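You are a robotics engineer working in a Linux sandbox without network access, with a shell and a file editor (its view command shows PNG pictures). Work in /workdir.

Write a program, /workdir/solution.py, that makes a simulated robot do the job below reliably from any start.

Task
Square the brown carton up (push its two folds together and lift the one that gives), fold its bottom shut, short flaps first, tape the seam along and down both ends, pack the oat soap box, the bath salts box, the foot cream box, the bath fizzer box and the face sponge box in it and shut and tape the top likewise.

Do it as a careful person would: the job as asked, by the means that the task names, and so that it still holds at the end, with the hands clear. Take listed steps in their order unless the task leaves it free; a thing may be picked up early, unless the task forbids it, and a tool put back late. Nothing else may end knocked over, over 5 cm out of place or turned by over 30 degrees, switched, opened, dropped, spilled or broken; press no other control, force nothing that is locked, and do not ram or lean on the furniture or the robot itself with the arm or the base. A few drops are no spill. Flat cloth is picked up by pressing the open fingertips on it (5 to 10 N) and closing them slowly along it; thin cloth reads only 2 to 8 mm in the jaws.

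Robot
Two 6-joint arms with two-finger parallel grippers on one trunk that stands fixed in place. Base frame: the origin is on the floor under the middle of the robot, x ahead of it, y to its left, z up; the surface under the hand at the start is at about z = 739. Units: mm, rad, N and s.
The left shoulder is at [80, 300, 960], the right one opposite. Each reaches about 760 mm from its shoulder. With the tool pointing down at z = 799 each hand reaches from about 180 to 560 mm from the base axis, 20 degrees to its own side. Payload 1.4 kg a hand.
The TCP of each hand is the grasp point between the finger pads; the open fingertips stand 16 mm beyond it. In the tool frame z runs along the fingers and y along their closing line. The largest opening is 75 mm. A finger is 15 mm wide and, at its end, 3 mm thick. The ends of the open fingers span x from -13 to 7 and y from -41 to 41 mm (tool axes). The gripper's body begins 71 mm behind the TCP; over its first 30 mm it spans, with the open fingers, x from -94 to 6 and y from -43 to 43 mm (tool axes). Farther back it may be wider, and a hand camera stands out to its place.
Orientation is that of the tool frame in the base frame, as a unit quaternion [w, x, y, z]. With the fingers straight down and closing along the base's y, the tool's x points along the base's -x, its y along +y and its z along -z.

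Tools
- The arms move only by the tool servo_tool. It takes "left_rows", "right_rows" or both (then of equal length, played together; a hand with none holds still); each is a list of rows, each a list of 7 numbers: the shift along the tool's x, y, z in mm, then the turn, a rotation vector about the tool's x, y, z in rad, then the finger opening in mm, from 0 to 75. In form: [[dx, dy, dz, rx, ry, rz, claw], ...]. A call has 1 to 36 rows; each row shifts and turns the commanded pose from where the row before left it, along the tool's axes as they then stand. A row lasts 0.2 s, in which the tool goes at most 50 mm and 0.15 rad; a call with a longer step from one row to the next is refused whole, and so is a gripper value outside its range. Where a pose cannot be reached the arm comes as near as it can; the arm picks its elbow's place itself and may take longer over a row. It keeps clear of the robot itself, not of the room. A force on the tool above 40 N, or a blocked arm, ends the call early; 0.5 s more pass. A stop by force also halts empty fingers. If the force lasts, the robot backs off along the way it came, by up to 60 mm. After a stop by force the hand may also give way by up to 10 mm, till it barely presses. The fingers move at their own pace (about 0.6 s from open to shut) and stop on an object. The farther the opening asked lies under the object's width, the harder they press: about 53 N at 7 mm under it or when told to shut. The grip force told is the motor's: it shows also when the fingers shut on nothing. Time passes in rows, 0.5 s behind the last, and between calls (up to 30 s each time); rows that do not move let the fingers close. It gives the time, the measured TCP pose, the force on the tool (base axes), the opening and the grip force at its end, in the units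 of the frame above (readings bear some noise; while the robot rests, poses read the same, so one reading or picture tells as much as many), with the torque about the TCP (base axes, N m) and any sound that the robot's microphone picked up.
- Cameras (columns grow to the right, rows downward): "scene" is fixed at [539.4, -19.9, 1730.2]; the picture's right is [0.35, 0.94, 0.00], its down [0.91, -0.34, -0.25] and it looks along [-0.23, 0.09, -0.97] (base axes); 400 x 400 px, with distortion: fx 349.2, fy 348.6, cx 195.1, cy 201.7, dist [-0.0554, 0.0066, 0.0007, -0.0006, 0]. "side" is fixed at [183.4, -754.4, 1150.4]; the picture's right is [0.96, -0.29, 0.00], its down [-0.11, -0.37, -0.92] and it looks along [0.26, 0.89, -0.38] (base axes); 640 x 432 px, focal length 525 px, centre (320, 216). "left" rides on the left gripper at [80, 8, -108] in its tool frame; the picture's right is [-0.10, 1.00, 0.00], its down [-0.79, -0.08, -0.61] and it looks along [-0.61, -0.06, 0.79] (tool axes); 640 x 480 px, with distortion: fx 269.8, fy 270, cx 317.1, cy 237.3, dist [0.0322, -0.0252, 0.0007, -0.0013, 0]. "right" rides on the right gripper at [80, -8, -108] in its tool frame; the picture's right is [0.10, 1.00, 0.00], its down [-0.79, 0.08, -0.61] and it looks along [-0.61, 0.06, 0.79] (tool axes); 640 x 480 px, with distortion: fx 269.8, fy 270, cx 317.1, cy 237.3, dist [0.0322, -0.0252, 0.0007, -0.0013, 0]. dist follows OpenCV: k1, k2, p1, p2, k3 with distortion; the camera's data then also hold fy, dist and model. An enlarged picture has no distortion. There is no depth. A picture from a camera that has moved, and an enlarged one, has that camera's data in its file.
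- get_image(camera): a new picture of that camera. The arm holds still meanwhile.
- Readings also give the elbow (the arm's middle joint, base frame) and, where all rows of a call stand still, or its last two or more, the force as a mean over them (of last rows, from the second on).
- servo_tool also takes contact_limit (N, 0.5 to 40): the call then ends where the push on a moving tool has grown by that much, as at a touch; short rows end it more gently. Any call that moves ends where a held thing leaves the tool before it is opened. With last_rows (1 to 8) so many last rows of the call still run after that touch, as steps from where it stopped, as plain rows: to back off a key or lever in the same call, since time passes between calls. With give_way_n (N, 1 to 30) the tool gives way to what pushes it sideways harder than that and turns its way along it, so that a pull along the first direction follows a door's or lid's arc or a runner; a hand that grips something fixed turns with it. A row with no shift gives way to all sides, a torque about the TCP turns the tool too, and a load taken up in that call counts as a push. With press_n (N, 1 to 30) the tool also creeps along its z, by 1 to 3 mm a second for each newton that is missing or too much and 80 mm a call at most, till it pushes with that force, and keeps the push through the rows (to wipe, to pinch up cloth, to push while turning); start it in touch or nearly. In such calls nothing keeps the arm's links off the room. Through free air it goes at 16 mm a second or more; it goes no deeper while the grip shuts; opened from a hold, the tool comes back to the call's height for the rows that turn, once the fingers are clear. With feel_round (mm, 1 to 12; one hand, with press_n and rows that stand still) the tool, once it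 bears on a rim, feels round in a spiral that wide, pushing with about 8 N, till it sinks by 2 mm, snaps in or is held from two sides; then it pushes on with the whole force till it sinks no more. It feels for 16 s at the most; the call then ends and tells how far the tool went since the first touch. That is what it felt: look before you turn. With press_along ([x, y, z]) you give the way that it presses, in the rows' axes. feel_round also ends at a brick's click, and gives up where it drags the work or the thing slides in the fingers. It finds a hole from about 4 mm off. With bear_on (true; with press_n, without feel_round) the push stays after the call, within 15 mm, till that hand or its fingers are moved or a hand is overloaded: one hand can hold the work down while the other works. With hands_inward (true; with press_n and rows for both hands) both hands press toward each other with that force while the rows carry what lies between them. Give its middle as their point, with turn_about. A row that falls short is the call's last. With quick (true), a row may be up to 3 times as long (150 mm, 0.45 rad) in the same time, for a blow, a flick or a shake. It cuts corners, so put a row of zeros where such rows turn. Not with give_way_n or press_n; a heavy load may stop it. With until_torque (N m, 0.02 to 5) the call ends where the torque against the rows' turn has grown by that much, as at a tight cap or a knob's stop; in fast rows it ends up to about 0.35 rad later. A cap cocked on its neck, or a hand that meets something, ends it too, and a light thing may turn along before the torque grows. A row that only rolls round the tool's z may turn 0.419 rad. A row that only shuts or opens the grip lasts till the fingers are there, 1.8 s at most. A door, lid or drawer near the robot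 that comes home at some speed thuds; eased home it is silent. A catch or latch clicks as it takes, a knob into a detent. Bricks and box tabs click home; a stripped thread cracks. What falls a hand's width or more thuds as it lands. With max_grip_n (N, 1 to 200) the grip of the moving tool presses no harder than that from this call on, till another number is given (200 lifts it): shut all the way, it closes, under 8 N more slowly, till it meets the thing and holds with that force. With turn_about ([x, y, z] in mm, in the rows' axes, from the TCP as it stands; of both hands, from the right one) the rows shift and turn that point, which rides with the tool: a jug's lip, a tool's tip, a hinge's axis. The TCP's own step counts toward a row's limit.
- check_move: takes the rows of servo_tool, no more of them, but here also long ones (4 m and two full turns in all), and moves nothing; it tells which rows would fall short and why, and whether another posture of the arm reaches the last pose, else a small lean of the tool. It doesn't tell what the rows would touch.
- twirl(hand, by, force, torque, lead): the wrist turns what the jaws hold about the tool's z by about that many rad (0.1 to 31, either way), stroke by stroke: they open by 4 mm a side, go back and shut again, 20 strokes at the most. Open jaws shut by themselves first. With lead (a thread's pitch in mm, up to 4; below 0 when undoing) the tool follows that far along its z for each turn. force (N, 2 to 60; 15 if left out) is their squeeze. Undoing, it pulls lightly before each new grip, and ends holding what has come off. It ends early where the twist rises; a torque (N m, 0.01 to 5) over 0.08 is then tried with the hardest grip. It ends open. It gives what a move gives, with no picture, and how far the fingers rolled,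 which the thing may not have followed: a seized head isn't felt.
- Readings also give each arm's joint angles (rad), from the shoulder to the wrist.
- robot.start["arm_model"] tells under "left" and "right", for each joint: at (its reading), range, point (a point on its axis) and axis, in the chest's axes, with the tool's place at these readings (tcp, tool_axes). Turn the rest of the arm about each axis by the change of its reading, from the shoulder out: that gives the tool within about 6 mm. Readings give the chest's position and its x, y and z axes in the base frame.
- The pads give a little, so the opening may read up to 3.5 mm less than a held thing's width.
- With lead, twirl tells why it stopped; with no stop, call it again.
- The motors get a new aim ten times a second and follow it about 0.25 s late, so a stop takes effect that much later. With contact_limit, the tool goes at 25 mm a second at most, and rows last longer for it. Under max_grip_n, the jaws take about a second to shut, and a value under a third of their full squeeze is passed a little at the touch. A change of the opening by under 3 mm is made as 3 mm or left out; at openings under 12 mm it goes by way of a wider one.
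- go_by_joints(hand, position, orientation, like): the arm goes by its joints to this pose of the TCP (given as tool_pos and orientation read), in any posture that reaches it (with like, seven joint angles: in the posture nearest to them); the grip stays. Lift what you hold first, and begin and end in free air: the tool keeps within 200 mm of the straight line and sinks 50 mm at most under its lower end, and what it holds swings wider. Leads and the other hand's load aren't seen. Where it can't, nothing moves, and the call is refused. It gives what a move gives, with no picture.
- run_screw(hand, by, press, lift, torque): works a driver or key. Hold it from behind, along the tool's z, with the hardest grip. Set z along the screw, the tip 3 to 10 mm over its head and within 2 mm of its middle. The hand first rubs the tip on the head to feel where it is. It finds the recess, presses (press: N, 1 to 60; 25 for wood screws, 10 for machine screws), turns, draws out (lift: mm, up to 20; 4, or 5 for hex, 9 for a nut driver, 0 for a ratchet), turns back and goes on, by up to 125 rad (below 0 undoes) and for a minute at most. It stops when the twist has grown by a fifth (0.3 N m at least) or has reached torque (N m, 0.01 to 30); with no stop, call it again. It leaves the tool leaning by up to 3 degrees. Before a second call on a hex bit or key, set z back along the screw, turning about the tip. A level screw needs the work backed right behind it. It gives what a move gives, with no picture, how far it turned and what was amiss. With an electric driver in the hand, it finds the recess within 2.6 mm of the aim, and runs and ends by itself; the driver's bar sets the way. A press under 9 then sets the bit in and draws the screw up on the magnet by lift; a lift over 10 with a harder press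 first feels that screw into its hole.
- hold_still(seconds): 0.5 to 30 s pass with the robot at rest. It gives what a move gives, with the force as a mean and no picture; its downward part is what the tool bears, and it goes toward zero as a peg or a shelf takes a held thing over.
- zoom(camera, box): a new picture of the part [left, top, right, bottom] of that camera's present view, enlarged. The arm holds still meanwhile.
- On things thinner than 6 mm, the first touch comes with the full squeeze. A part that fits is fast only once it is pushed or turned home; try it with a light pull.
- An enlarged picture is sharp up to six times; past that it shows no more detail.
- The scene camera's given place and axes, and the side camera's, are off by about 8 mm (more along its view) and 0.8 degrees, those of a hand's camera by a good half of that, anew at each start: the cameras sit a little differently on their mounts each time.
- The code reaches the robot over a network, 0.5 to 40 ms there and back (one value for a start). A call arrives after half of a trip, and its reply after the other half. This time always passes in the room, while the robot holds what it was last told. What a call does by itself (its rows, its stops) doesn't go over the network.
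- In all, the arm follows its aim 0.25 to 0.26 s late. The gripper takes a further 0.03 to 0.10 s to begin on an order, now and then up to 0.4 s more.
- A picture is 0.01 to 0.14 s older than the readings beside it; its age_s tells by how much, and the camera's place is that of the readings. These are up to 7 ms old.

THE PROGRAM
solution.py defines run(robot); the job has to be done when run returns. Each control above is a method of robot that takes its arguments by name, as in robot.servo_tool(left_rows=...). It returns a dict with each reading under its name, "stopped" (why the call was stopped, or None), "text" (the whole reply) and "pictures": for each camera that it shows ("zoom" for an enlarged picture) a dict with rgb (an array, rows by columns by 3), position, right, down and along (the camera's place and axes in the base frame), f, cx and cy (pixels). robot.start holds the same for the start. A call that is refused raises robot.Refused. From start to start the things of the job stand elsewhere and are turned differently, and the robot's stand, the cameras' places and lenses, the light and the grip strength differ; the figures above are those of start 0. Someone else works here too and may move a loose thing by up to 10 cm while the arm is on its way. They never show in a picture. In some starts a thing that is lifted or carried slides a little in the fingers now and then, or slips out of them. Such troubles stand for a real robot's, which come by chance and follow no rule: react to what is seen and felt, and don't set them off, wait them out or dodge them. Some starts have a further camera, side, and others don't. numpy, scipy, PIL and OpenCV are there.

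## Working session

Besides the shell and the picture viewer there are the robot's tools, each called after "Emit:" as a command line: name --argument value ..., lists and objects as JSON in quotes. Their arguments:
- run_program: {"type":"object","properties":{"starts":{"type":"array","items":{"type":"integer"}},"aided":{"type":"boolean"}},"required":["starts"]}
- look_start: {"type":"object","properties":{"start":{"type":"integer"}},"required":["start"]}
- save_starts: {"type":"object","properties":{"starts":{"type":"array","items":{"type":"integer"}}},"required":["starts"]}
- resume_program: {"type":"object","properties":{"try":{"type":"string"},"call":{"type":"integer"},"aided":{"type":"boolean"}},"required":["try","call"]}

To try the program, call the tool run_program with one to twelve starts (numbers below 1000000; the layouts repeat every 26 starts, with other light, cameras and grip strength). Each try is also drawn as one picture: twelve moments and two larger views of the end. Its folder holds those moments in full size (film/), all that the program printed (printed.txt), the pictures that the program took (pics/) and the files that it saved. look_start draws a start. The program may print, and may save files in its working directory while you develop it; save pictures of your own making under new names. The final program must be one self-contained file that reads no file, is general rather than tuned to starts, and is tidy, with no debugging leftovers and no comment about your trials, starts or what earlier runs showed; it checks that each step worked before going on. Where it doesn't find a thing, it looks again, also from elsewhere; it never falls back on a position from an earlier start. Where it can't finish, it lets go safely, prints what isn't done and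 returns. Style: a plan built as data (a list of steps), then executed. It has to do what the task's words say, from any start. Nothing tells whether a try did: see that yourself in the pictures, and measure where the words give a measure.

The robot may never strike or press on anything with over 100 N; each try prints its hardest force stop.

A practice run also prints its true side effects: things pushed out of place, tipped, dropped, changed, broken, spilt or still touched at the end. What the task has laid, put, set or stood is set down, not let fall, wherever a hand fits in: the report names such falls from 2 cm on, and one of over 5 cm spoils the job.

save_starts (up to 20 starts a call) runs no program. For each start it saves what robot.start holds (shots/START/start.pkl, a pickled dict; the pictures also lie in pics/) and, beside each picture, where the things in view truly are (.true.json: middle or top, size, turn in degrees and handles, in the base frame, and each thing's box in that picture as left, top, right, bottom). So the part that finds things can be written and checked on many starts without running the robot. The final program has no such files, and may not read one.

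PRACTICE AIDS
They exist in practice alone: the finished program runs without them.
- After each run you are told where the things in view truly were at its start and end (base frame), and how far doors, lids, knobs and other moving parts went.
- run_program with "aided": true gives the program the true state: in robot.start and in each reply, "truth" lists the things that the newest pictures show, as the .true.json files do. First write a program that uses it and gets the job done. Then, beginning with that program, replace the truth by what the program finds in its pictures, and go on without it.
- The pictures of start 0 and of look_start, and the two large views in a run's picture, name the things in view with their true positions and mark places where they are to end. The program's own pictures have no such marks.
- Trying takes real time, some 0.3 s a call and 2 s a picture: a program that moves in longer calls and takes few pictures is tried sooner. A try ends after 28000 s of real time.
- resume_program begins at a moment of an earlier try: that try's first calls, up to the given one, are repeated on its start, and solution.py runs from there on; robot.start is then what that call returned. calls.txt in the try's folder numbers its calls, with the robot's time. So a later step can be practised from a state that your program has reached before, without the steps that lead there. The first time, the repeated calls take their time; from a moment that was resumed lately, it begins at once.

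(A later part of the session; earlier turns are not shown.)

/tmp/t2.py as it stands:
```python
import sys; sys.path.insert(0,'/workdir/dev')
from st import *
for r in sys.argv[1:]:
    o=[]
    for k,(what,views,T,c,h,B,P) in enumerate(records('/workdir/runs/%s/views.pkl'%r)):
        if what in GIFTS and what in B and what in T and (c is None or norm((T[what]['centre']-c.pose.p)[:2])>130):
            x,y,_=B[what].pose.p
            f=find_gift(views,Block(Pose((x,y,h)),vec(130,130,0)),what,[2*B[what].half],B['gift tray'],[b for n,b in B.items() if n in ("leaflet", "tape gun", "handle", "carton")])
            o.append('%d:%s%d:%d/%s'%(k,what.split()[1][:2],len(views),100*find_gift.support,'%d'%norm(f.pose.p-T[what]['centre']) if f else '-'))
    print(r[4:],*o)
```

```bash
cd /workdir && cat src/f_bench.py && cat dev/t2.py && cat dev/st.py && cat dev/dry3.py
```

```text
from e_paths import *

# ---------------------------------------------------------------- what is on the table

SURVEY = [(-0.03, 0.13, 2.53, -0.35, 1.13, 1.62), (-0.01, 0.46, 1.95, 0.53, 0.68, 1.43),
          (1.0, 0.56, 0.96, 1.33, 1.82, 1.69), (0.84, 0.83, 0.83, 1.18, 1.72, -0.83),
          (0.89, -0.08, 2.62, 0, 2.41, -1.8), (0.24, 0.25, 1.26, 1.36, 1.21, -1.45)]
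EASY = 0.25
MOVES = vec(*itertools.product(range(-270, 181, 30), range(-240, 241, 40), range(-88, 89, 8)))
NUDGES = vec(*itertools.product((0, 15, -15), (0, 10, -10, 20, -20), (0, 4, -4)))
Ways = namedtuple("Ways", "make options load", defaults=(NO_LOAD,))
Ways.__doc__ = "The paths make(*option) that would do a thing, with this load in the right hand."


def ways(make, *choices, load=NO_LOAD):
    return Ways(make, list(itertools.product(*choices)), load)


def together(left, right, match=lambda a, b: True):
    options = [pair for pair in itertools.product(left.options, right.options) if match(*pair)]
    return Ways(lambda a, b: {**left.make(*a), **right.make(*b)}, options)


def inside(block, area):
    """How far a block keeps from the edges of the one that it stands on."""
    at = area.pose.inverse() @ block.pose
    return (area.half - np.abs(at.p) - np.abs(at.R) @ block.half)[:2].min()


class Bench:
    """Keeps track of the things on the table, and chooses places and paths among them."""

    def __init__(self, robot):
        self.rig = Rig(robot)
        self.eyes = Eyes(self.rig)
        self.table = self.height = self.carton = self.gun = self.gun_home = None
        self.guesses, self.chosen, self.packed = [], [], {}

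    def note(self, *what, **how):  # DEV
        pass  # DEV

    def survey(self):
        rig, eyes, height = self.rig, self.eyes, 739
        rig.blocks = {"table": Block(Pose((900, 0, 750)), vec(750, 1200, 80)),
                      "leaflet": Block(Pose((800, 0, 850)), vec(240, 900, 400)),
                      "wall": Block(Pose((400, 580, 1000)), vec(900, 200, 900))}
        rig.park("right", "left")
        views = [eyes.look("scene", vec(520, y, height), 560) for y in (-330, 0, 330)]
        more = []
        for h, target in (("left", vec(470, 330, height)), ("right", vec(430, -520, height))):
            for q in SURVEY:
                rig.travel(h, Aim(tool_pose(h, q), 75))
                more.append(eyes.look(h))
            eyes.peer(h, target, 390)
            views.append(eyes.look(h))
            rig.park(h)
            views.append(eyes.look(h))
        self.height = eyes.calibrate(views + more, height)
        self.note("survey", views=views + more)  # DEV
        self.table = table = find_table(views + more, self.height)
        rig.blocks = {"table": table, "leaflet": find_leaflet(views, table),
                      "wall": Block(table.pose @ Pose((0, table.half[1] + 200, 0)), vec(1500, 200, 1500))}
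        self.take_inventory(views)

    def take_inventory(self, views):
        blocks, table = self.rig.blocks, self.table
        self.gun = table.pose @ Pose(table.half * (0, -0.8, 1))
        self.see_gun(views)
        close = self.eyes.overlook(self.gun @ HEEL)
        self.see_gun(views + close)
        self.gun_home = self.gun
        blocks["tape tray"] = find_tray(views + close, (170, 335, 12), self.gun @ Pose((-140, 50, -29)))
        spots = [spot(views, name, table, 22, 30, self.screens()) for name in GIFTS]
        places = [place for place, amount in spots if amount > 0.3]
        middle = np.median(places or [table.pose @ (table.half * (-0.5, 0.6, 1)) + 22 * UP], 0)
        close = self.eyes.watch(middle, hands=["left"])
        blocks["gift tray"] = tray = find_tray(views + close, (190, 280, 12), Pose(middle - 16 * UP))
        for name in GIFTS:
            blocks[name] = Block(tray.pose, GIFTS[name] / 2)
            self.see_gift(name, views + close)
        x, y, _ = (tray.pose.p + self.gun @ HANDLE) / 2
        self.guesses = [lying(level(x, y, self.height + 7, heading(self.gun @ HUB - tray.pose.p)), 0)]
        self.see_carton(views)

    def trays(self):
        return [block for name, block in self.rig.blocks.items() if name.endswith("tray")]

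    def screens(self):
        return [block for name, block in self.rig.blocks.items()
                if name in ("leaflet", "tape gun", "handle", "carton")]

    def seek(self, what, find, place, views):
        """Find a thing in the given views, else in new ones of its place and of those beside it."""
        places = [place + y * self.table.pose.R[:, 1] for y in (0, 130, -130)]
        others = (outlook(at) for at in places for outlook in (self.eyes.watch, self.eyes.overlook))
        for views in itertools.chain([views] if views else [], others):
            found = find(views, NEAR) or find(views, FAR)
            self.note(what, views=views, found=found)  # DEV
            if found:
                return found
        raise Failed("the %s is not to be seen" % what)

    def see_gun(self, views=None):
        def find(views, reach):
            return find_gun(views, self.table, self.gun if self.gun_home and reach == NEAR else None)
        self.mark("tape gun", self.seek("tape gun", find, self.gun @ HUB, views))

    def see_gift(self, name, views=None):
        blocks = self.rig.blocks
        x, y, _ = place = blocks[name].pose.p
        sizes = [np.roll(2 * blocks[name].half, k) for k in range(1 if views else 3)]

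        def find(views, reach):
            area = self.table if reach == FAR else Block(Pose((x, y, self.height)), vec(60, 60, 0))
            return find_gift(views, area, name, sizes, blocks["gift tray"], self.screens())
        blocks[name] = self.seek(name, find, place, views)

    def see(self, name, views=None):
        """Find the tape gun or a box again; gives its pose."""
        if name in GIFTS:
            self.see_gift(name, views)
        else:
            self.see_gun(views)
        return self.place(name)

    def place(self, name):
        return self.rig.blocks[name].pose if name in GIFTS else self.gun

    def mark(self, name, pose):
        blocks = self.rig.blocks
        if name in GIFTS:
            blocks[name] = blocks[name]._replace(pose=pose)
        else:
            self.gun = pose
            blocks.update(gun_blocks(pose))

    def see_packed(self, name, half, views):
        """Note where a box lies in the carton's frame, if its top shows near where it should."""
        frame, tracer = self.carton.pose, Tracer(views, None, self.rig.panels)
        due = frame @ Pose((0, 36 * SLOTS[name].side, FLOOR + self.base(name) + half[2]))
        pose, support = tracer.locate(lambda at: [Block(at + half * UP, half * (1, 1, 0))], due, 16, range(-12, 13, 4), 4)
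        self.note(name, views=views, found=pose, option=support)  # DEV
        if support < 0.45:
            raise Failed("the %s does not show in the carton" % name)
        self.packed[name] = Block(frame.inverse() @ pose, half)
        self.rig.blocks.pop(name, None)

    def see_lost(self, name):
        """Look for a box in the carton, and else beside it."""
        carton, sizes = self.carton, [np.roll(GIFTS[name], k) for k in range(3)]
        self.eyes.peer(PACKER, carton.pose.p, 380, (0, 25))
        views = [self.eyes.look(PACKER), *self.eyes.watch(carton.pose.p)]
        floor = Block(carton.pose @ Pose((FLOOR + self.base(name) - 7) * UP), vec(100, 65, 0))
        clear = [view for view in views if spot([view], name, floor, sizes[0][2], 30, self.rig.panels)[1] > 0.3]
        box = clear and find_gift(clear, floor, name, sizes, None, self.rig.panels, 0)
        self.note(name, views=views, found=box)  # DEV
        if box:
            self.packed[name] = box._replace(pose=carton.pose.inverse() @ box.pose)
            self.rig.blocks.pop(name, None)
        else:
            self.see_gift(name)

    def base(self, name):
        """How high over the carton's floor a box is to rest."""
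        under = self.packed.get(SLOTS[name].under)
        return 2 * under.half[2] if under else 0

    def see_load(self, hand, is_resting=False):
        """Measure how a load has shifted and swung in the fingers; tells whether it is seen to sit well."""
        arm, tool = self.rig.arms[hand], self.rig.pose(hand)
        name, view = arm.load.names[0], self.eyes.look(hand)
        view.free[:] = np.inf
        half, pivot = self.rig.blocks[name].half, arm.load.centre * (is_resting and name in GIFTS)

        def held(x):
            return tool @ Pose(pivot + x[:3], turn(EY, x[3])) @ Pose(-pivot) @ arm.load.grasp.inverse()

        if name in GIFTS:
            x = Tracer([view], name).refine(lambda x: [Block(held(x), half)], (7, 1, 2, 6 - 4 * is_resting))
        else:
            x = fit_reel(view, held, vec(7, 1.5, 7 * is_resting, 6 - 2 * is_resting))
        self.note("load", option="unseen" if x is None else tuple(x.round(1)), views=[view])  # DEV
        if x is None:
            return False
        arm.load = load(name, half, held(x * (1, 0, 1, 1)).inverse() @ tool)
        return norm(x[:3]) < (14 if name in GIFTS else 30)

    def see_carton(self, views=None):
        """Find the carton in whichever of the guessed states fits best."""
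        def find(views, reach):
            tracer = Tracer(views)
            for yaw in (0, 90, -90, 180) if reach == FAR and self.guesses[0].below else [0]:
                fits = [find_carton(tracer, guess.moved((0, 0, yaw)), reach) for guess in self.guesses]
                carton, support = max(fits, key=lambda fit: fit[1])
                self.supports = [fit[1] for fit in fits]  # DEV
                if support > 0.48:
                    return carton.at(carton.pose) if yaw else carton
        self.expect(self.seek("carton", find, self.guesses[0].pose.p, views))

    def expect(self, carton, *others):
        self.carton, self.guesses = carton, [carton, *others]
        self.rig.blocks["carton"], self.rig.panels = carton.bounds(), carton.panels()[:8]

    def rate(self, ways, ignore=(), **limits):
        """The ease of the best of some ways, its option and its paths."""
        arm = self.rig.arms["right"]
        held, arm.load = arm.load, ways.load
        best = self.rig.best(ways.make, ways.options, ("carton", "other arm", *ignore), **limits)
        arm.load = held
        return best

    def choose(self, purpose, ways, ignore=(), enough=EASY + 0.1, least=-0.15):
        """The option and the paths of the best of some ways."""
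        ease, option, paths = self.rate(ways, ignore, least=least, enough=enough)
        self.note(purpose, ease=ease, option=option)  # DEV
        if not paths:
            raise Failed("the arms have no room for " + purpose)
        self.chosen = [option]
        return option, paths

    def room(self, block, own=("carton",), overhang=0):
        """How far a block on the table is from its edge, from other things and from a hand at the gun."""
        points = stretches([block]).mean(1)
        balls = np.column_stack([points, np.zeros(len(points))])
        others = [Block(b.pose, b.half + {"leaflet": 0, "handle": (20, 20, 60)}.get(name, 60 * UP))
                  for name, b in self.rig.blocks.items() if name not in ("table", *own)]
        return min(inside(block, self.table) + overhang, *(block_gap(balls, other) for other in others + ROBOT_BLOCKS))

    def spots(self, name, half, wish):
        """The free poses on its tray and on the table for a thing's foot, those near a wish first."""
        tray, table = "gift tray" if name in GIFTS else "tape tray", self.table
        block = self.rig.blocks[tray]
        places = [(block.pose @ Pose((x, y, 1)), tray) for x in (0, -28, 28) for y in range(-110, 111, 22)]
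        places += [(table.pose @ Pose(table.half * (-1, 0, 1) + (x, y, 0)), None)
                   for x in range(75, 400, 45) for y in range(-520, 521, 26)]
        for place, under in sorted(places, key=lambda spot: norm((spot[0].p - wish)[:2]) + 150 * (not spot[1]))[:180]:
            for yaw in range(0, 360, 15 if name in GIFTS else 5):
                foot = Block(place @ level(*half * UP, yaw), half)
                if (not under or inside(foot, block) > 20) and self.room(foot, (name, "handle", under)) > 25:
                    yield foot.pose

    def station(self, carton, needs, space=lambda carton: [carton]):
        """A place near a carton's with room for space(carton), where needs(carton) can be done."""
        def cost(move):
            return 0.08 * move.any() + norm(move * (1, 1, 2)) / 3000 + max(0, 410 - carton.pose.p[0] - move[0]) / 1500

        def overhang(state):
            """On the edges of its flaps, it may stand out over the table's edge with a corner only."""
            if state.is_upright and not state.below:
                return 45 * abs(sin(2 * heading(state.pose.R[:, 0] @ self.table.pose.R)))
            return 45 if state.below else 55

        best, chosen, found = -0.4, ZERO, carton
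        between = MOVES + self.rig.random.uniform(0.3, 0.7, 3) * (30, 40, 8)
        for moves in (MOVES, NUDGES, between, NUDGES):
            if moves is between and best + cost(chosen) > 0.14:
                break
            for move in sorted(moves + chosen * (moves is NUDGES), key=cost):
                least = best + cost(move)
                if least >= EASY:
                    break
                moved = carton.moved(move)
                room = min(self.room(state.bounds(), overhang=overhang(state)) for state in space(moved))
                ease = min(EASY, (room + 8 * carton.is_flat) / 80)
                for need in needs(carton.at(moved.pose)) if ease > least else ():
                    ease = min(ease, self.rate(need, ["table"], enough=ease, least=least)[0])
                    if ease <= least:
                        break
                if ease > least:
                    best, chosen, found = ease - cost(move), move, moved
        self.note("station", ease=best, option=(*found.pose.p[:2], heading(found.pose.R[:, 0]), apart(found.pose, carton.pose)))  # DEV
        return found
from plan import *
import sys
run,k,last=sys.argv[1],int(sys.argv[2]),int(sys.argv[3])
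j=state(run,-1); rig=j.rig
if '1017' in run: j.mark('oat soap box',level(543,277,774,88)); j.mark('bath salts box',level(631,272,777,92))
if '171' in run: j.mark('bath fizzer box',level(532,-32,775,150))
try: j.do(k,last,tries=1)
except Stop: pass
import sys,os; os.environ['DRY']='1'; sys.path.insert(0,'/workdir/dev')
from dry3 import *
def state(run,k=-1):
    """a dry job from a saved state of a run"""
    key,b,T=records('/workdir/runs/%s/state3.pkl'%run)[k]; d=Dry(int(run.split('start')[1])); d.saved=pickle.loads(b); r=d.saved['rig'].reading; j=DryJob(d); j.rig.reading=r; j.T=T; return j
import json
from f3 import draw,crop
def view(j,run,name):
    """a calibrated view of a run's picture (only its own hand is masked)"""
    f='/workdir/runs/%s/pics/%s'%(run,name); d=json.load(open(f+'.json')); d=d.get('camera',d); d['rgb']=tools.rd(f+'.png'); c=name.split('_')[1].replace('zoom','scene'); e=j.eyes
    v=View(c,d,np.array([[0,0,-5000,1.]]))
    if c in SIDE: q=e.angles(v); v.pose=j.rig.arms[c].pose_at(q)@e.mounts[c]; v.balls=j.rig.arms[c].balls(q,70)[0]
    v.pose=v.pose@e.slips[c]; return v.masked()
"""dry3.py STARTS(comma) step step ...: offline run from a calibrated survey"""
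import sys,os; os.environ['DRY']='1'; sys.path[:0]=['/workdir/dev','/workdir','/workdir/src']
from devjob import *
import tools,traceback
import g_job
g_job.bare_spots=lambda *a:0; g_job.bare_spots.contrasts=0
class Refused(Exception): pass
class Dry:
    Refused=Refused
    def __init__(s,n): s.S=s.start=tools.load(n%26); s.t=0; s.saved=None; s.seen=set()
    def rep(s,**k):
        r=dict(s.S,text='clock:',pictures={},clock=s.t,stopped=None); r.update(k)
        for h,a in s.rig.arms.items():
            P=tool_pose(h,a.joints()); q=Rotation.from_matrix(P.R).as_quat(); F=a.aim.force
            r[h+'_tool_pos']=list(P.p); r[h+'_orientation']=[q[3],*q[:3]]; r[h+'_width']=max(a.aim.grip,22 if a.load.weight else 3); r[h+'_force']=list(-F)
        return r
    def servo_tool(s,max_grip_n=None,**k):
        s.t+=.2*max(len(v) for v in k.values())+.5
        for h,a in s.rig.arms.items():
            m=a.solve(a.aim.pose)[1]; B=[k for k,b in [*enumerate(ROBOT_BLOCKS),*s.rig.blocks.items()] if k not in('carton','table','tape gun','handle',*GIFTS) and block_gap(a.balls(a.joints()),b)[0]<3]
            w=(h,*[f.lineno for f in traceback.extract_stack() if 'g_job' in f.filename])
            if h+'_rows' in k and (m<.01 or B) and w not in s.seen: print('  !',w,'margin %.2f'%m,B); s.seen.add(w)
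        if max_grip_n:
            h=list(k)[0][:-5]; a=s.rig.arms[h].aim; B=[b for n,b in s.rig.blocks.items() if n in GIFTS and norm(b.pose.p-a.pose.p)<40]
            if not B and a.grip==0: return s.rep()|{h+'_width':22}
            if B and a.grip==0: return s.rep()|{h+'_width':2*B[0].half[np.abs(a.pose.R[:,1]@B[0].pose.R).argmax()]}
        return s.rep()
    def hold_still(s,seconds): s.t+=seconds; return s.rep()
    def go_by_joints(s,**k): return s.rep()
    def get_image(s,camera): return s.rep(pictures={camera:s.S['pictures'][camera]})
    def zoom(s,camera,box): return s.rep(pictures={'zoom':s.S['pictures'][camera]})
class DryJob(Dev):
    rnd=None
    def noise(s,mm,deg): return vec(*s.rnd.normal(0,(mm,mm,deg))) if s.rnd else ZERO
    def carry(s,*a): Job.carry(s,*a); s.stir=3
    def set_down(s,hand,pose):
        name=s.rig.arms[hand].load.names[0]; Job.set_down(s,hand,pose); x,y,a=s.noise(5,1.5); s.mark(name,pose@level(x,y,0,a))
    def see_gun(s,views=None): s.mark('tape gun',s.gun)
    def see_gift(s,name,views=None): pass
    def see_load(s,*a): return True
    def roll(s,*a): return Job.roll(s,*a) or 1
    def see_packed(s,n,box,views=None): s.packed[n]=Block(Pose((0,50*SLOTS[n].side,-25)),GIFTS[n]/2); s.rig.blocks.pop(n,0)
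    def see_carton(s,views=None): views or s.eyes.watch(s.carton.pose.p); k=getattr(s,'stir',1); s.stir=1; s.expect(s.carton.moved(s.noise(1.7*k,.5*k)))
def world(n):
    f='/workdir/cal/w%d.pkl'%n
    if not os.path.exists(f) and n>12:
        d=pickle.loads(records(sorted(glob.glob('/workdir/runs/*_start%d/state3.pkl'%n))[-1])[1][1]); B=d['rig'].blocks
        V=records(sorted(glob.glob('/workdir/runs/*_start%d/views.pkl'%n))[-1])[0]; B['table']=d['table']=tb=find_table(V[1],d['height']); B['wall']=Block(tb.pose@Pose((0,tb.half[1]+200,0)),vec(1500,200,1500))
        pickle.dump((B,dict(table=tb,height=d['height'],gun=d['gun'],gun_home=d['gun'],gifts={k:B[k].pose for k in GIFTS},flat=d['carton'].flat)),open(f,'wb'))
    if not os.path.exists(f):
        if n<13: V,T,e,z,m=pickle.load(open('/workdir/cal/%d.pkl'%n,'rb'))
        else:
            S=tools.load(n); T=tools.truth(n); z=T['brown carton']['foot_top_z'][0]; rg=Rig(Dry(n)); bl=np.vstack([a.balls(a.joints())[0] for a in rg.arms.values()]); V=[View(c,S['pictures'][c],bl).masked() for c in ('scene','scene','left','right')]
        tb=find_table(V,z); P=lambda k:level(*T[k]['centre'],T[k]['yaw'])
        B={'table':tb,'leaflet':find_leaflet(V[1:4]+V[10:12]+V[18:],tb),'wall':Block(tb.pose@Pose((0,tb.half[1]+200,0)),vec(1500,200,1500))}
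        for k in ('gift tray','tape tray'): B[k]=Block(P(k),vec(*T[k]['size'])/2)
        G=T['red tape gun']; gun=level(*G['handles'][0],G['yaw'])@Pose((233,-33,0))
        pickle.dump((B,dict(table=tb,height=z,gun=gun,gun_home=gun,gifts={k:P(k) for k in GIFTS},flat=P('brown carton')@Pose((75,0,z+7-T['brown carton']['centre'][2])))),open(f,'wb'))
    return pickle.load(open(f,'rb'))
def restand(n):
    A,B=tools.truth(n%26),tools.truth(n); K=[k for k in A if k in B and (k in GIFTS or k in('brown carton','red tape gun','gift tray','tape tray'))]
    a=np.array([A[k]['centre'] for k in K]); b=np.array([B[k]['centre'] for k in K]); za=(a-a.mean(0))@(1,1j,0); zb=(b-b.mean(0))@(1,1j,0)
    R=turn(UP,np.degrees(np.angle((zb*za.conj()).sum()))); return Pose(b.mean(0)-R@a.mean(0),R)
def job(n):
    j=DryJob(Dry(n)); j.rig.blocks,d=world(n%26)
    m=n%2600
    if m>25 and os.path.exists('/workdir/shots/%d'%m):
        P=restand(m); j.rig.blocks={k:Block(P@b.pose,b.half) for k,b in j.rig.blocks.items()}
        d=dict(table=j.rig.blocks['table'],height=d['height']+P.p[2],gun=P@d['gun'],gun_home=P@d['gun'],gifts={k:P@g for k,g in d['gifts'].items()},flat=P@d['flat'])
    j.__dict__.update(d); j.expect(lying(j.flat,0)); j.see_gun()
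    for k in GIFTS: j.rig.blocks[k]=Block(j.gifts[k],GIFTS[k]/2)
    if n>25:
        r=j.rnd=np.random.default_rng(n); j.rig.random=np.random.default_rng(n); B=j.rig.blocks; dz=r.uniform(-12,12)+741-j.height
        for k in B: B[k]=Block(B[k].pose+dz*UP+r.normal(0,8 if k=='leaflet' else 2,3)*(1,1,0),B[k].half)
        j.table=B['table']; j.height+=dz; j.gun=j.gun_home=j.gun+dz*UP; j.see_gun(); j.expect(lying(j.flat+dz*UP,0))
        for a in j.rig.arms.values(): a.offsets=np.radians(r.uniform(-1,1,6)*(.5,.5,.5,3.5,3,3))
    for a in j.rig.arms.values(): a.aim=Aim(a.pose_at(PARKED),75); a.command=a.aim.pose
    return j
if __name__=='__main__':
    for n in map(int,sys.argv[1].split(',')):
        print('#####',n); j=job(n)
        try: j.do(*(list(map(int,sys.argv[2:])) or [1]),tries=1)
        except Stop: pass
def why(rig,paths,ignore=('carton','table')):
    for h,P in paths.items():
        o=[]
        for a in P:
            q,m=rig.arms[h].solve(a.pose); b=rig.arms[h].balls(q,a.grip); lim=np.minimum(q-JOINT_LOW,JOINT_HIGH-q)
            C=[(m-.05,'j%d'%lim.argmin() if lim.min()<=m else 'reach')]+[(block_gap(b[:,6:],k)[0]/25,'near%d'%i) for i,k in enumerate(a.near)]+[(block_gap(b,k)[0]/60,str(n)[:6]) for n,k in [*enumerate(ROBOT_BLOCKS),*rig.blocks.items()] if n not in ignore]
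            o.append('%.2f:%s'%min(C))
        print('   ',h,*o)
```

```bash
cd /workdir && sed -n 298,345p src/g_job.py; cat lg.sh; sh lg.sh 129_start171 9 11 | cut -c1-200 | head -70
```

```text
        return bool(choice)

    # ------------------------------------------------------------ squaring

    def reach_folds(self):
        """Bring the fingertips down beside both folds; gives their paths."""
        carton, trays = self.carton, self.trays()
        self.chosen = [self.choose("squaring", way, ["table"], least=-0.3)[0] for way in squarings(carton, trays)]
        paths = {h: squaring(carton, trays, h, *option, self.fold_height) for h, option in zip(SIDE, self.chosen)}
        self.approach(paths)
        self.guesses = [lying(carton.flat, angle) for angle in (34, 0, 22, 50, 70, 90)]
        self.follow(paths, 1, 2, speed=10, rest=2)
        return paths

    def span(self):
        return norm(self.rig.pose("right") @ TIP - self.rig.pose("left") @ TIP)

    def pry(self, paths):
        """Push the left fold against the right hand, which lifts the other fold till it gives."""
        rig = self.rig
        lags = {h: rig.lag(h, path[2]) for h, path in paths.items()}
        self.note("landed", option=tuple(lags.values()), snap=self.rig.pose("left").p)  # DEV
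        if lags["right"][2] < -7:
            pose, half = rig.blocks["tape tray"]
            rig.blocks["tape tray"] = Block(pose, half + (5, 5, 0))
            raise Failed("the right fingers do not get down to the table")
        for h in SIDE:
            paths[h] = shifted(paths[h], -lags["right"] * (1, 1, 0) - lags[h] * UP)

        def go(*stages, wider=0, share=1):
            aims = {h: [Aim(path[k].pose, path[k].grip and path[k].grip + wider, share * path[k].force) for k in stages]
                    for h, path in paths.items()}
            rig.move(aims, 8, rest=1)
            return self.span()

        for wider in (0, 3.5, -3.5):
            if go(2, wider=wider) < 360 or (shut := go(3, wider=wider)) < 340:
                self.note("slipped", option=(wider, rig.width("right")), snap=None)  # DEV
                self.fold_height -= 0.7
                raise Failed("a fingertip has slipped over its fold")
            self.note("shut", option=(*lags.values(), shut, rig.width("right")), snap=None)  # DEV
            if go(4, 5, 6, wider=wider) < shut - 8:
                go(7, 8, 9, wider=wider)
                go(8, 7, wider=wider, share=0.3)
                go(6, wider=wider, share=0)
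                return
            go(3, wider=wider)
        raise Failed("the carton's folds do not give")
# lg.sh RUN FROMSTEP [TOSTEP] [exclude]
sed -n "/^== $2 /,/^== ${3:-99} /p" runs/$1/log.txt | grep -vE "head pan|${4:-lags|roll |station}" | cut -c1-135
== 9 pack the bath salts (1008 s, #473)
  packing the oat soap box -0.07 (5 0 180 0 20) 
   saw oat soap box 593,95 az68 | err 1,0,2 a-0.3
   saw oat soap box 593,95 az68 | err 1,0,2 a-0.7
  grip  ([-2.  0. -6.] 53.6 19.6) 
  load  (1.3 0.2 0.6 -0.3) 
  load  (0.2 0.2 0.7 -0.9) 
  low  [ 0.  2. -3.] 
  oat soap box  0.702 
   saw oat soap box 358,-24 az66 | err 1,1,3 a-0.7
   in: soap [  0  23 -29] 1
== 10 slide it to the (1054 s, #500)
  the gap in the carton 0.15 (0 0 20) 
  oat soap box  0.66 
   saw oat soap box 357,-25 az66 | err 0,0,3 a-0.7
  spread  (-24 0.146) 
   in: soap [  0  23 -29] 1
  low  [-1.  1. -2.] 
  oat soap box  0.64 
   saw oat soap box 345,-19 az66 | err 1,0,3 a0.2
  spread  (-24 13.6) 
   in: soap [  0  37 -29] 0
  low  [-1.  0. -3.] 
  oat soap box  0.703 
   saw oat soap box 343,-16 az66 | err 2,2,3 a0.5
  spread  (-24 16.3) 
   in: soap [  0  39 -29] 0
  low  [-1.  2. -3.] 
  oat soap box  0.68 
   saw oat soap box 340,-16 az66 | err 1,1,3 a0.1
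  spread  (-24 19.3) 
   in: soap [  0  41 -29] 0
== 11 pack the other of (1092 s, #529)
```

```bash
cd /workdir && sh lg.sh 129_start159 9 11 | cut -c1-180 | head -70; echo; sh lg.sh 129_start175 11 11 | cut -c1-180 | head -50
```

```text
== 9 pack the bath salts (1057 s, #483)
  packing the oat soap box 0.00 (0 -8 0 180 20) 
   saw oat soap box 542,261 az85 | err 8,2,1 a-0.7
   saw oat soap box 542,262 az87 | err 8,3,1 a1.3
  grip  ([-1. -1. -2.] 50.3 20) 
  load  (-1.9 0.4 -0.1 -0.3) 
  load  (2.2 0.5 0.4 0.9) 
  low  [ -2.   3. -10.] 
  low  [-1.  1. -9.] 
  oat soap box  0.801 
   saw oat soap box 422,-69 az73 | err 1,-2,2 a-1.1
   in: soap [  2  20 -29] 0
== 10 slide it to the (1101 s, #514)
  the gap in the carton 0.00 (-10 180 20) 
  oat soap box  0.761 
   saw oat soap box 420,-70 az74 | err -1,-3,2 a-0.6
  spread  (-24 2.95) 
   in: soap [  2  20 -29] 0
  low  [ 1.  2. -1.] 
  oat soap box  0.783 
   saw oat soap box 401,-63 az71 | err 2,-2,2 a-0.6
  spread  (-24 22.8) 
   in: soap [  1  42 -29] -3
== 11 pack the other of (1117 s, #527)

== 11 pack the other of (973 s, #503)
  relay 0.25 (0.0948 448,322/31 [ 0.   0.3 -0.9]) 
   saw oat soap box 159,466 az127 | err -4,-1,2 a0.6
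   saw oat soap box 159,466 az127 | err -4,-1,2 a0.7
   saw oat soap box 159,466 az127 | err -4,-1,2 a0.7
  >> left hand out of reach, approached as far as the arm can: row 2 (row 2: the arm would meet the robot's body; short by 11.0 mm and 
pack the other of those two: the fingers do not get down to the oat soap box
  tips [376.2 242.7 -56.7] [-377.4  269.3  168. ] [687, 619, 589, 589, 296, 244]
#514 L e[ 5  2 26] F[0 0 0] w75 R e[0 0 2] F[ 1 -1  1] w75 c[462 132 793] az98 w89 th90.1 kb90 lb90
  >> left hand out of reach, approached as far as the arm can: row 2 (row 2: the arm would meet the robot's body; short by 10.0 mm and 
   saw carton 460,132 az98 sk-0.3 f1,2,-1,-1 q57 | err -2,0,3 a0.3 sk0.1 f0,0,0,-99
   saw oat soap box NOTHING 
   saw oat soap box NOTHING 
   saw oat soap box 157,470 az129 | err -6,3,2 a2.6
  the gap in the carton 0.28 (0 0 20) 
  bath salts box  0.721 
   saw bath salts box 505,140 az97 | err -1,-1,3 a-0.2
  spread  (-21.1 24) 
   in: salts [  3 -45 -26] 0
  low  [ 2. -0.  1.] 
  bath salts box  0.731 
   saw bath salts box 509,142 az98 | err 0,1,3 a0.3
  spread  (-24.8 24) 
   in: salts [  2 -46 -26] 0
  relay 0.25 (-0.129 448,322/31 [ 0.1  0.3 -0.9]) 
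   saw oat soap box 159,467 az127 | err -4,0,2 a0.2
pack the other of those two: the oat soap box has been moved out of the hand's reach
  tips [380.7 237.9 -12. ] [-377.1  266.9  168.3] [687, 619, 589, 589, 296, 230]
#561 L e[ 2 -2  0] F[1 1 0] w75 R e[4 2 3] F[0 0 0] w75 c[464 132 793] az98 w89 th90.1 kb90 lb90
   saw carton 463,132 az98 sk0.2 f1,2,-1,-1 q58 | err -2,0,3 a0.1 sk0.1 f0,0,0,-99
   saw oat soap box NOTHING 
   saw oat soap box NOTHING 
   saw oat soap box 157,471 az130 | err -6,4,2 a3.5
  the gap in the carton 0.06 (0 0 20) 
  bath salts box  0.73 
   saw bath salts box 508,141 az98 | err -1,0,3 a0.4
  spread  (-21.7 24) 
   in: salts [  2 -46 -26] 0
  low  [-1.  1. -1.] 
  bath salts box  0.74 
   saw bath salts box 512,142 az98 | err 1,0,3 a0.3
  spread  (-25.5 24) 
   in: salts [  2 -45 -26] 0
  relay 0.25 (-0.131 448,322/31 [ 0.1  0.3 -0.9]) 
   saw oat soap box 159,466 az127 | err -4,-1,2 a0.2
pack the other of those two: the oat soap box has been moved out of the hand's reach
  tips [382.7 244.3 -11.3] [-379.2  271.   167.9] [687, 619, 589, 589, 296, 230]
#607 L e[-1  0  1] F[0 0 0] w75 R e[1 0 2] F[0 0 0] w75 c[467 133 793] az98 w89 th90.1 kb90 lb90
   saw carton 465,132 az98 sk0.3 f0,1,0,-1 q57 | err -1,-1,3 a0.3 sk0.1 f0,0,0,-99
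   saw oat soap box NOTHING 
```

```bash
cd /workdir && sed -n 276,298p src/g_job.py; sh lg.sh 129_start171 11 12 | head -24; echo; sh lg.sh 129_start159 11 12 | head -36; echo; sh lg.sh 128_start171 9 13 "saw|lags|low|in:|spread|load|grip" | head -30
```

```text
    def relay(self, name, hand, grasps, places, later, least=-0.2):
        """Move a thing to one of some places, if the hand that needs it can take it there in a later grasp."""
        def rate(pose, grasps, least=-1, by=hand):
            takings = ways(functools.partial(self.pickings, name, pose, by), grasps)
            return self.rate(takings, self.rig.blocks, enough=EASY, least=least)[0]

        eases = np.minimum([rate(self.place(name), [grasp]) for grasp in grasps], 0.1)
        likely = [k for k in np.argsort(-eases, kind="stable")[:4 if name in GIFTS else 10] if eases[k] >= -0.15]
        best, choice = least, None
        for place in places:
            then = rate(place, later, best, PACKER if name in GIFTS else "right")
            for k in likely if then > best else ():
                ease = min(then, rate(place, [squared(grasps[k])], best), EASY) + eases[k] - max(eases)
                if ease > best:
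                    best, choice = ease, (grasps[k], place)
            if best >= 0.2:
                break
        if choice:
            self.note("relay", ease=best, option=(max(eases), choice[1], choice[0].R))  # DEV
            self.take(name, hand, choice[0])
            self.set_down(hand, choice[1])
        return bool(choice)
== 11 pack the other of (1092 s, #529)
  packing the bath salts box -0.15 None 
pack the other of those two: the arms have no room for packing the bath salts box
  tips [ -4.3 -24.5 101.4] [-280.1   26.3  174.8] [687, 621]
#529 L e[-1 -2 -1] F[ 1 -1  1] w0 R e[-1 -1 -2] F[0 0 0] w75 c[377 -34 797] az66 w89 th89.6 kb90 fb90
   saw carton 376,-31 az66 sk-0.6 f-1,1,-1,0 q59 | err -1,2,3 a0.4 sk-0.4 f0,0,0,1
   saw bath salts box NOTHING 
   saw bath salts box 676,65 az73 | err 0,1,2 a-0.2
  the gap in the carton 0.19 (0 0 20) 
  oat soap box  0.679 
   saw oat soap box 339,-16 az65 | err 0,1,3 a-0.7
  spread  (-24 13.9) 
   in: soap [  0  41 -29] 0
  low  [-1.  1. -4.] 
  oat soap box  0.643 
   saw oat soap box 335,-14 az66 | err 1,1,3 a-0.6
  spread  (-24 18.2) 
   in: soap [ -1  45 -29] 1
  packing the bath salts box -0.15 None 
pack the other of those two: the arms have no room for packing the bath salts box
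  tips [ -2.7 -25.1 100.3] [-279.2   20.4  175. ] [687, 621]
#567 L e[ 0 -1 -2] F[-3  3 -1] w0 R e[ 0 -1 -2] F[0 1 0] w75 c[376 -33 797] az66 w89 th89.6 kb90 fb90
   saw carton 375,-31 az66 sk-0.8 f-1,1,-1,0 q58 | err -1,2,3 a0.6 sk-0.4 f0,0,0,1
   saw bath salts box NOTHING 

== 11 pack the other of (1117 s, #527)
  packing the bath salts box -0.02 (12 0 180 180 20) 
   saw bath salts box 641,266 az92 | err 17,12,1 a1.2
pack the other of those two: the bath salts box has been moved out of the hand's reach
  tips [367.1 -84.6 -11.1] [-250.3  140.   173.6] [687, 624, 230]
#531 L e[-1 -1  4] F[-1  0  0] w70 R e[-1  0 -2] F[0 0 0] w74 c[439 -73 801] az75 w89 th90.3 lb90
   saw carton 438,-73 az74 sk-0.1 f0,2,0,-1 q59 | err -1,0,1 a-0.5 sk0.3 f0,0,0,1
   saw bath salts box NOTHING 
   saw bath salts box 627,254 az90 | err 3,0,1 a-0.5
  the gap in the carton 0.03 (-10 180 20) 
  oat soap box  0.781 
   saw oat soap box 398,-64 az71 | err -1,-3,2 a-0.6
  spread  (-24 14.5) 
   in: soap [  1  42 -29] -3
  low  [-0.  1. -1.] 
  oat soap box  0.654 
   saw oat soap box 388,-60 az73 | err -3,0,2 a-0.6
  spread  (-24 25.4) 
   in: soap [  1  47 -29] -1
  packing the bath salts box -0.06 (5 0 180 180 20) 
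   saw bath salts box 641,266 az92 | err 17,12,1 a1.2
pack the other of those two: the bath salts box has been moved out of the hand's reach
  tips [366.7 -98.7 -10.7] [-247.6  127.5  175. ] [687, 624, 230]
#576 L e[ 1 -1  4] F[-1  0  0] w70 R e[ 3  2 -1] F[0 0 0] w74 c[436 -73 801] az75 w89 th90.3 lb90
   saw carton 434,-73 az74 sk-0.2 f-1,3,4,-1 q61 | err -1,0,1 a-0.3 sk0.3 f0,0,0,1
   saw bath salts box NOTHING 
   saw bath salts box 627,254 az90 | err 3,0,1 a-0.3
  the gap in the carton 0.02 (-10 180 20) 
  oat soap box  0.763 
   saw oat soap box 391,-63 az73 | err 0,-3,2 a-0.1
  spread  (-24 18.6) 
   in: soap [  1  47 -29] -1
  low  [ 0.  1. -2.] 
  oat soap box  0.732 
   saw oat soap box 390,-61 az74 | err 2,-1,2 a-0.1
  spread  (-24 20.4) 

== 9 pack the bath salts (981 s, #472)
  packing the oat soap box -0.07 (5 0 180 0 20) 
  oat soap box  0.7 
== 10 slide it to the (1025 s, #499)
  the gap in the carton 0.18 (0 0 20) 
  oat soap box  0.648 
  oat soap box  0.625 
  oat soap box  0.66 
== 11 pack the other of (1052 s, #520)
  relay -0.12 (-0.0199 309,-199/6 [-0.3 -0.3 -0.9]) 
  packing the bath salts box -0.04 (12 0 0 0 20) 
  bath salts box  0.705 
== 12 slide it to the (1122 s, #575)
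  the gap in the carton 0.18 (0 0 20) 
  oat soap box  0.671 
  bath salts box  0.669 
  oat soap box  0.629 
  bath salts box  0.741 
== 13 pack the foot cream (1138 s, #588)
```

```bash
cd /workdir && cat src/b_motion.py
```

```text
from a_geometry import *
import sys  # DEV

# ---------------------------------------------------------------- motion

Aim = namedtuple("Aim", "pose grip force near", defaults=(None, ZERO, ()))
Aim.__doc__ = """A tool pose, the finger opening, the force to put on the work there,
and the blocks that nothing but shut fingertips may touch."""
Load = namedtuple("Load", "names grasp balls weight centre contact")
Load.__doc__ = """What a hand carries: the names of its blocks, the tool's pose on it, and in the
tool frame the balls that fill it, its weight's centre and the point that does the work."""
NO_LOAD = Load((), Pose(), np.zeros((0, 4)), 0, ZERO, TIP)
DOWN = axes(-UP, -EX)
TURNS = [turn(UP, way) @ turn(EY, -lean) @ turn(UP, roll - way) @ DOWN
         for lean in range(0, 76, 15)
         for way in np.linspace(0, 360, max(1, round(22 * sin(lean))), endpoint=False)
         for roll in range(0, 360, 30)]
PARKED = vec(0.1, -0.7, 2.1, 1.15, 1.57, 0)
ASIDE = {"left": PARKED, "right": vec(-0.7, *PARKED[1:])}


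def tip_at(point, R):
    return Pose(point - R @ TIP, R)


def shifted(path, by):
    return [aim._replace(pose=aim.pose + by) for aim in path]


class Arm:
    """One arm. Its poses are true ones; its joint angles and its command are the motors'."""

    reach = REACH

    def __init__(self, hand):
        self.hand = hand
        self.base, self.offsets = Pose(), np.zeros(6)
        self.aim = self.command = None
        self.load, self.push, self.astray = NO_LOAD, ZERO, False

    def pose_at(self, q):
        return self.base @ tool_pose(self.hand, q + self.offsets)

    def solve(self, pose):
        """Joint angles for a pose, and how far (rad) they are from any limit."""
        q, margin = joints(self.hand, self.base.inverse() @ pose, self.reach)
        q -= self.offsets
        return q, min(margin, *(q - JOINT_LOW).tolist(), *(JOINT_HIGH - q).tolist())

    def joints(self):
        return self.solve(self.aim.pose)[0]

    def yielding(self, aim):
        """The joint angles under whose command the soft joints come to rest at the aim."""
        q = self.solve(aim.pose)[0]
        torque = joint_torque(self.hand, q + self.offsets, self.load.contact, aim.force)
        torque += joint_torque(self.hand, q + self.offsets, self.load.centre, UP * self.load.weight)
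        return np.clip(q + torque / JOINT_STIFFNESS, JOINT_LOW, JOINT_HIGH)

    def balls(self, q, grip=None):
        grip = self.aim.grip if grip is None else grip
        carried = np.vstack([hand_balls(self.hand, grip), self.load.balls])
        balls = arm_balls(self.hand, np.atleast_2d(q) + self.offsets, carried)
        balls[..., :3] = self.base @ balls[..., :3]
        return balls


class Rig:
    """The robot, its last readings and the blocks that its arms keep clear of."""

    berth, doubted, panels = 10, (), ()

    def __init__(self, robot):
        self.robot = robot
        self.reading = robot.start
        self.arms = {h: Arm(h) for h in SIDE}
        self.blocks = {}
        self.sounds = []
        self.random = np.random.default_rng(0)
        self.take_stock()

    def take_stock(self, *hands):
        """Take the measured poses for the commanded ones, till those can be set anew."""
        for h in hands or SIDE:
            arm = self.arms[h]
            arm.command, arm.astray = self.read_pose(h), True
            arm.aim = Aim(self.pose(h), 0 if arm.load.weight else min(75, max(0, self.width(h))))

    def read_pose(self, hand):
        w, x, y, z = self.reading[hand + "_orientation"]
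        return Pose(self.reading[hand + "_tool_pos"], Rotation.from_quat([x, y, z, w]).as_matrix())

    def angles(self, hand):
        return joints(hand, self.read_pose(hand))[0]

    def pose(self, hand):
        return self.arms[hand].pose_at(self.angles(hand))

    def width(self, hand):
        return self.reading[hand + "_width"]

    def force(self, hand):
        return vec(*self.reading.get(hand + "_mean force", self.reading[hand + "_force"]))

    def wait(self, seconds):
        self.reading = self.robot.hold_still(seconds=seconds)

    def move(self, paths, speed=25, rest=0):
        """Lead the hands through lists of aims, together, at so many mm a row."""
        paths = {h: [p] if isinstance(p, Aim) else p for h, p in paths.items()}
        tracks = {h: [self.arms[h].aim] for h in paths}
        for i in range(max(map(len, paths.values()))):
            legs, count = {}, 1
            for h, path in paths.items():
                a, b = tracks[h][-1], path[min(i, len(path) - 1)]
                legs[h] = a, b
                contact = self.arms[h].load.contact
                count = max(count, norm(b.pose.p - a.pose.p) / speed, norm(b.force - a.force) / 4,
                            norm(b.pose @ contact - a.pose @ contact) / speed,
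                            norm(turn_vector(a.pose.R.T @ b.pose.R)) / min(0.13, speed / 150))
            count = int(np.ceil(count - 1e-6))
            for h, (a, b) in legs.items():
                pivot = Pose(self.arms[h].load.contact)
                tracks[h] += [Aim((a.pose @ pivot).toward(b.pose @ pivot, t) @ pivot.inverse(),
                                  a.grip if b.grip is None else b.grip,
                                  a.force + (b.force - a.force) * t)
                              for t in np.arange(1, count + 1) / count]
        steps = [{h: track[k] for h, track in tracks.items()}
                 for k in range(1, len(tracks[next(iter(tracks))]))]
        self.play(steps + steps[-1:] * rest)

    def play(self, steps, **options):
        rows, origins = {h: [] for h in steps[0]}, []
        for k, step in enumerate(steps):
            commands = {h: tool_pose(h, self.arms[h].yielding(aim)) for h, aim in step.items()}
            jumps = [self.arms[h].command.inverse() @ c for h, c in commands.items()]
            count = 1 + int(max(max(norm(j.p) / 49, norm(turn_vector(j.R)) / 0.147) for j in jumps))
            origins += [k] * count
            for h, aim in step.items():
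                arm = self.arms[h]
                first = arm.command
                for t in np.arange(1, count + 1) / count:
                    command = first.toward(commands[h], t)
                    row = arm.command.inverse() @ command
                    rows[h].append([float(v) for v in (*row.p, *turn_vector(row.R), aim.grip)])
                    arm.command, arm.aim, arm.push = command, aim, aim.force
        aims = {h: arm.aim for h, arm in self.arms.items()}
        for k in range(0, len(origins), 36):
            self.reading = self.robot.servo_tool(**{h + "_rows": r[k:k + 36] for h, r in rows.items()}, **options)
            self.sounds += re.findall(r"\w+", str(self.reading.get("heard", "")))
            trouble = self.reading["stopped"]
            for h, arm in self.arms.items():
                arm.astray |= h + " hand out of reach" in self.reading["text"]
                if re.search(h + " hand out of reach.*meet the robot's body", self.reading["text"]):
                    self.berth = np.clip(self.gaps(h, self.angles(h))[0, 0] + 2, self.berth + 3, self.berth + 12)
                if arm.load.weight and (self.width(h) < 12 or h + " hand): the held thing left" in str(trouble)):
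                    trouble, arm.load = "the %s has slipped from the fingers" % arm.load.names[0], NO_LOAD
            if self.reading["stopped"]:
                self.take_stock()
            if idle := re.search(r"row (\d+).*the held thing left", str(trouble)):
                rest = [{**aims, **step} for step in steps[origins[k + int(idle[1]) - 1]:]]
                self.move(rest[0], 10)
                return self.play(rest, **options)
            if trouble:
                raise Failed(trouble)

    def resync(self, hand):
        """A stop or a row that falls short changes the robot's command; bring that back to the one kept here."""
        arm = self.arms[hand]
        off = norm(arm.aim.pose.p - self.pose(hand).p)
        if arm.astray or off > 9:
            x, y, z, w = Rotation.from_matrix(arm.command.R).as_quat().tolist()
            try:
                self.reading = self.robot.go_by_joints(hand=hand, position=arm.command.p.tolist(),
                                                       orientation=[w, x, y, z])
                self.syncs = getattr(self, "syncs", []) + [(hand[0], arm.astray, round(off), round(norm(arm.aim.pose.p - self.pose(hand).p)))]  # DEV
                arm.astray = False
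            except self.robot.Refused:
                print("  >> refused", hand, arm.astray, round(off), str(sys.exc_info()[1])[:80])  # DEV
                if arm.astray or off > 22:
                    self.take_stock(hand)

    def shift(self, hand, by, **options):
        aim = self.arms[hand].aim
        self.move({hand: Aim(aim.pose + by, aim.grip)}, **options)

    def grip(self, hand, opening, force=200):
        self.play([{hand: self.arms[hand].aim._replace(grip=opening)}] * 3, max_grip_n=force)

    def lag(self, hand, aim):
        contact = self.arms[hand].load.contact
        return aim.pose @ contact - self.pose(hand) @ contact

    def steer(self, hand, path, speed, limit=28):
        """Follow a path aim by aim, making up for where the soft arm comes to rest; gives the last lag."""
        trim = ZERO
        for aim in path:
            self.move({hand: aim._replace(pose=aim.pose + trim)}, speed, rest=1)
            lag = self.lag(hand, aim)
            if norm(lag) > limit:
                raise Failed("the %s hand has met something on its way" % hand)
            push = aim.force / max(norm(aim.force), 1)
            trim = np.clip(trim + 0.7 * (lag - push * (lag @ push)), -12, 12)
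        return lag

    def lead(self, paths, speed):
        """Follow paths with a thing between both hands' tips, squeezing along the line between them."""
        trims, swing = {h: ZERO for h in SIDE}, np.eye(3)
        for pair in zip(*(paths[h] for h in SIDE)):
            aims = dict(zip(SIDE, pair))
            self.move({h: aim._replace(pose=aim.pose + trims[h], force=swing @ aim.force)
                       for h, aim in aims.items()}, speed, rest=1)
            lags = {h: self.lag(h, aim) * (1, 1, 0) for h, aim in aims.items()}
            line = pair[0].pose @ TIP - pair[1].pose @ TIP
            askew = lags["left"] - lags["right"]
            trims = {h: np.clip(trims[h] + 0.5 * (lags[h] - s * unit(line) * (askew @ unit(line)) / 2), -30, 30)
                     for h, s in SIDE.items()}
            swing = turn(UP, heading(line - askew) - heading(line))
            self.lags = getattr(self, "lags", [])[-20:] + ["%d,%d/%d,%d" % (*lags["left"][:2], *lags["right"][:2])]  # DEV
            if max(map(norm, lags.values())) > 45 or askew @ unit(line) > 24:
                raise Failed("the fingertips have slipped")

    def gaps(self, hand, q, grip=None, ignore=(), more=()):
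        """Clearance (mm) of the arm from each thing, at each of the joint angles."""
        balls = self.arms[hand].balls(q, grip)
        ignore = (*ignore, *self.arms[hand].load.names)
        blocks = [*ROBOT_BLOCKS, *more, *(b for name, b in self.blocks.items() if name not in ignore)]
        gaps = [block_gap(balls, block) for block in blocks]
        gaps.append(block_gap(balls[:, :-LINK_BALLS], Block(Pose(SHOULDER * (1, SIDE[hand], 1)), vec(55, 55, 55))))
        if "other arm" not in ignore:
            other = self.arms[OTHER[hand]]
            gaps.append(ball_gap(balls, other.balls(other.joints())) - 10)
        return np.array(gaps)

    def ease(self, paths, ignore=(), beat=-np.inf):
        """How easily the paths can be followed; below zero they cannot.

        An ignored other arm is taken to be on its own path, or else parked.
        """
        score, angles = 1, {}
        for h, path in paths.items():
            angles[h] = []
            for aim in path:
                q, margin = self.arms[h].solve(aim.pose)
                score = min(score, margin - 0.05)
                if score <= beat:
                    return score
                angles[h].append(q)
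        for h, path in paths.items():
            for aim, q in zip(path, angles[h]):
                if aim.near and score > beat:
                    balls = self.arms[h].balls(q, aim.grip)[:, 0 if aim.grip else FINGERTIP_BALLS:]
                    score = min(score, *(block_gap(balls, block)[0] / 25 for block in aim.near))
        if score <= beat:
            return score
        grips = {h: max(a.grip or 0 for a in path) for h, path in paths.items()}
        commands = {h: [(self.arms[h].yielding(aim) if aim.force.any() else q) - self.arms[h].offsets
                        for aim, q in zip(path, angles[h])] for h, path in paths.items()}
        balls = {h: arm.balls(angles[h] + commands[h], grips[h]) if h in paths else arm.balls(ASIDE[h])
                 for h, arm in self.arms.items()}
        if "other arm" in ignore:
            score = min(score, (ball_gap(*balls.values()).min() - 8) / 50)
        for h in paths:
            score = min(score, self.gaps(h, angles[h], grips[h], ignore).min() / 60,
                        (block_gap(balls[h], ROBOT_BLOCKS[0]).min() - self.berth) / 30)
        return score

    def best(self, make, options, ignore=(), enough=np.inf, least=-np.inf):
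        """The easiest of the paths that make(*option) gives: (ease, option, paths).

        An option that has just failed counts as barely possible, and as less with each failure.
        """
        best = (least, None, None)
        for option in options:
            paths = make(*option)
            score = self.ease(paths, ignore, best[0]) if paths else least
            if self.doubted and score > best[0] and str(option) in self.doubted:
                score = min(score, 0.1) - 0.04 * self.doubted.count(str(option))
            if score > best[0]:
                best = (score, option, paths)
            if score >= enough:
                break
        return best

    def route(self, hand, goal, grip):
        """Joint angles that lead from the arm's aim to the goal through free air.

        Near either end the arm may be about as close to each thing as it is there.
        """
        arm = self.arms[hand]
        first = arm.joints()
        ends = np.array([first, goal])
        weight = vec(450, 450, 400, 250, 200, 130) + 150 * bool(arm.load.weight > 3)
        gaps = functools.partial(self.gaps, hand, grip=grip, more=self.panels)
        end_gaps = np.minimum(gaps(ends), 1.2 * gaps(ends))

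        def margin(q):
            return arm.solve(arm.pose_at(q))[1]

        def free(a, b, room):
            q = np.linspace(a, b, int(norm((b - a) * weight) / 20) + 2)
            away = norm((q[:, None] - ends) * weight)
            needed = np.minimum(room, (end_gaps[:, None] - 3 + min(15, room) / 150 * away).min(2))
            return (all((gaps(q[k::3]) >= needed[:, k::3]).all() for k in (1, 0, 2)[:len(q)])
                    and min(map(margin, q)) > min(0.2, *map(margin, ends)) - 0.1)

        def length(way):
            return norm(np.diff(way, axis=0) * weight).sum()

        low, high = JOINT_LOW + vec(.2, .8, .7, .25, .3, .25), JOINT_HIGH - vec(.2, .2, .2, .25, .3, .25)
        for room, spread in ((35, 0.5), (25, 0.8), (15, 1.2), (8, 1.2), (4, 0.8)):
            ways = [ends]
            for _ in range(300):
                size = spread * self.random.uniform(0.2, 1)
                common = self.random.normal(0, size, 6)
                shares = [(0.5,), (0.1, 0.9), (0, 1), (0.1,), (0.9,)][self.random.integers(5)]
                vias = [first + (goal - first) * t + common + self.random.normal(0, size / 3, 6)
                        for t in shares]
                ways.append(np.array([first, *np.clip(vias, low, high), goal]))
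            for way in sorted(ways, key=length):
                if all(free(a, b, room) for a, b in zip(way, way[1:])):
                    return way
        raise Failed("no free way for the %s arm" % hand)

    def travel(self, hand, aim, speed=40):
        """Go to an aim round everything known."""
        self.resync(hand)
        arm = self.arms[hand]
        grip = arm.aim.grip if aim.grip is None else aim.grip
        way = self.route(hand, arm.solve(aim.pose)[0], grip)
        for a, b in zip(way, way[1:]):
            p, R, _ = forward(hand, np.linspace(a, b, 9))
            rows = max(norm(np.diff(p + R @ arm.load.contact, axis=0)).max() / speed,
                       norm(np.diff(p, axis=0)).max() / speed,
                       norm(turn_vector(np.swapaxes(R[:-1], 1, 2) @ R[1:])).max() / 0.125,
                       np.abs(b - a).max() / 8 / 0.2) * 8.4
            self.move({hand: [Aim(arm.pose_at(q), grip) for q in np.linspace(a, b, int(rows) + 2)[1:]]}, speed, rest=1)
            self.resync(hand)

    def park(self, *hands, beside=()):
        """Fold arms up, and aside if the other arm is near or will come near on a path."""
        for h in hands or SIDE:
            arm, other = self.arms[h], self.arms[OTHER[h]]
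            balls = other.balls([other.solve(aim.pose)[0] for aim in (other.aim, *beside)])
            q = PARKED if ball_gap(balls, arm.balls(PARKED)).min() > 50 else ASIDE[h]
            if norm(arm.joints() - q) > 0.02:
                self.travel(h, Aim(arm.pose_at(q)))

    def withdraw(self):
        """Ease off whatever the hands press on, and raise them till they are clear."""
        paths = {}
        for h, arm in self.arms.items():
            paths[h] = [Aim(arm.aim.pose + -15 * arm.push / max(norm(arm.push), 1), arm.aim.grip)]
            while len(paths[h]) < 11 and self.gaps(h, arm.solve(paths[h][-1].pose)[0], None, ["other arm"]).min() < 15:
                higher = paths[h][-1].pose.back(8) + 14 * UP
                if arm.solve(higher)[1] < 0:
                    break
                paths[h].append(Aim(higher, arm.aim.grip))
        self.move(paths, 12)
```

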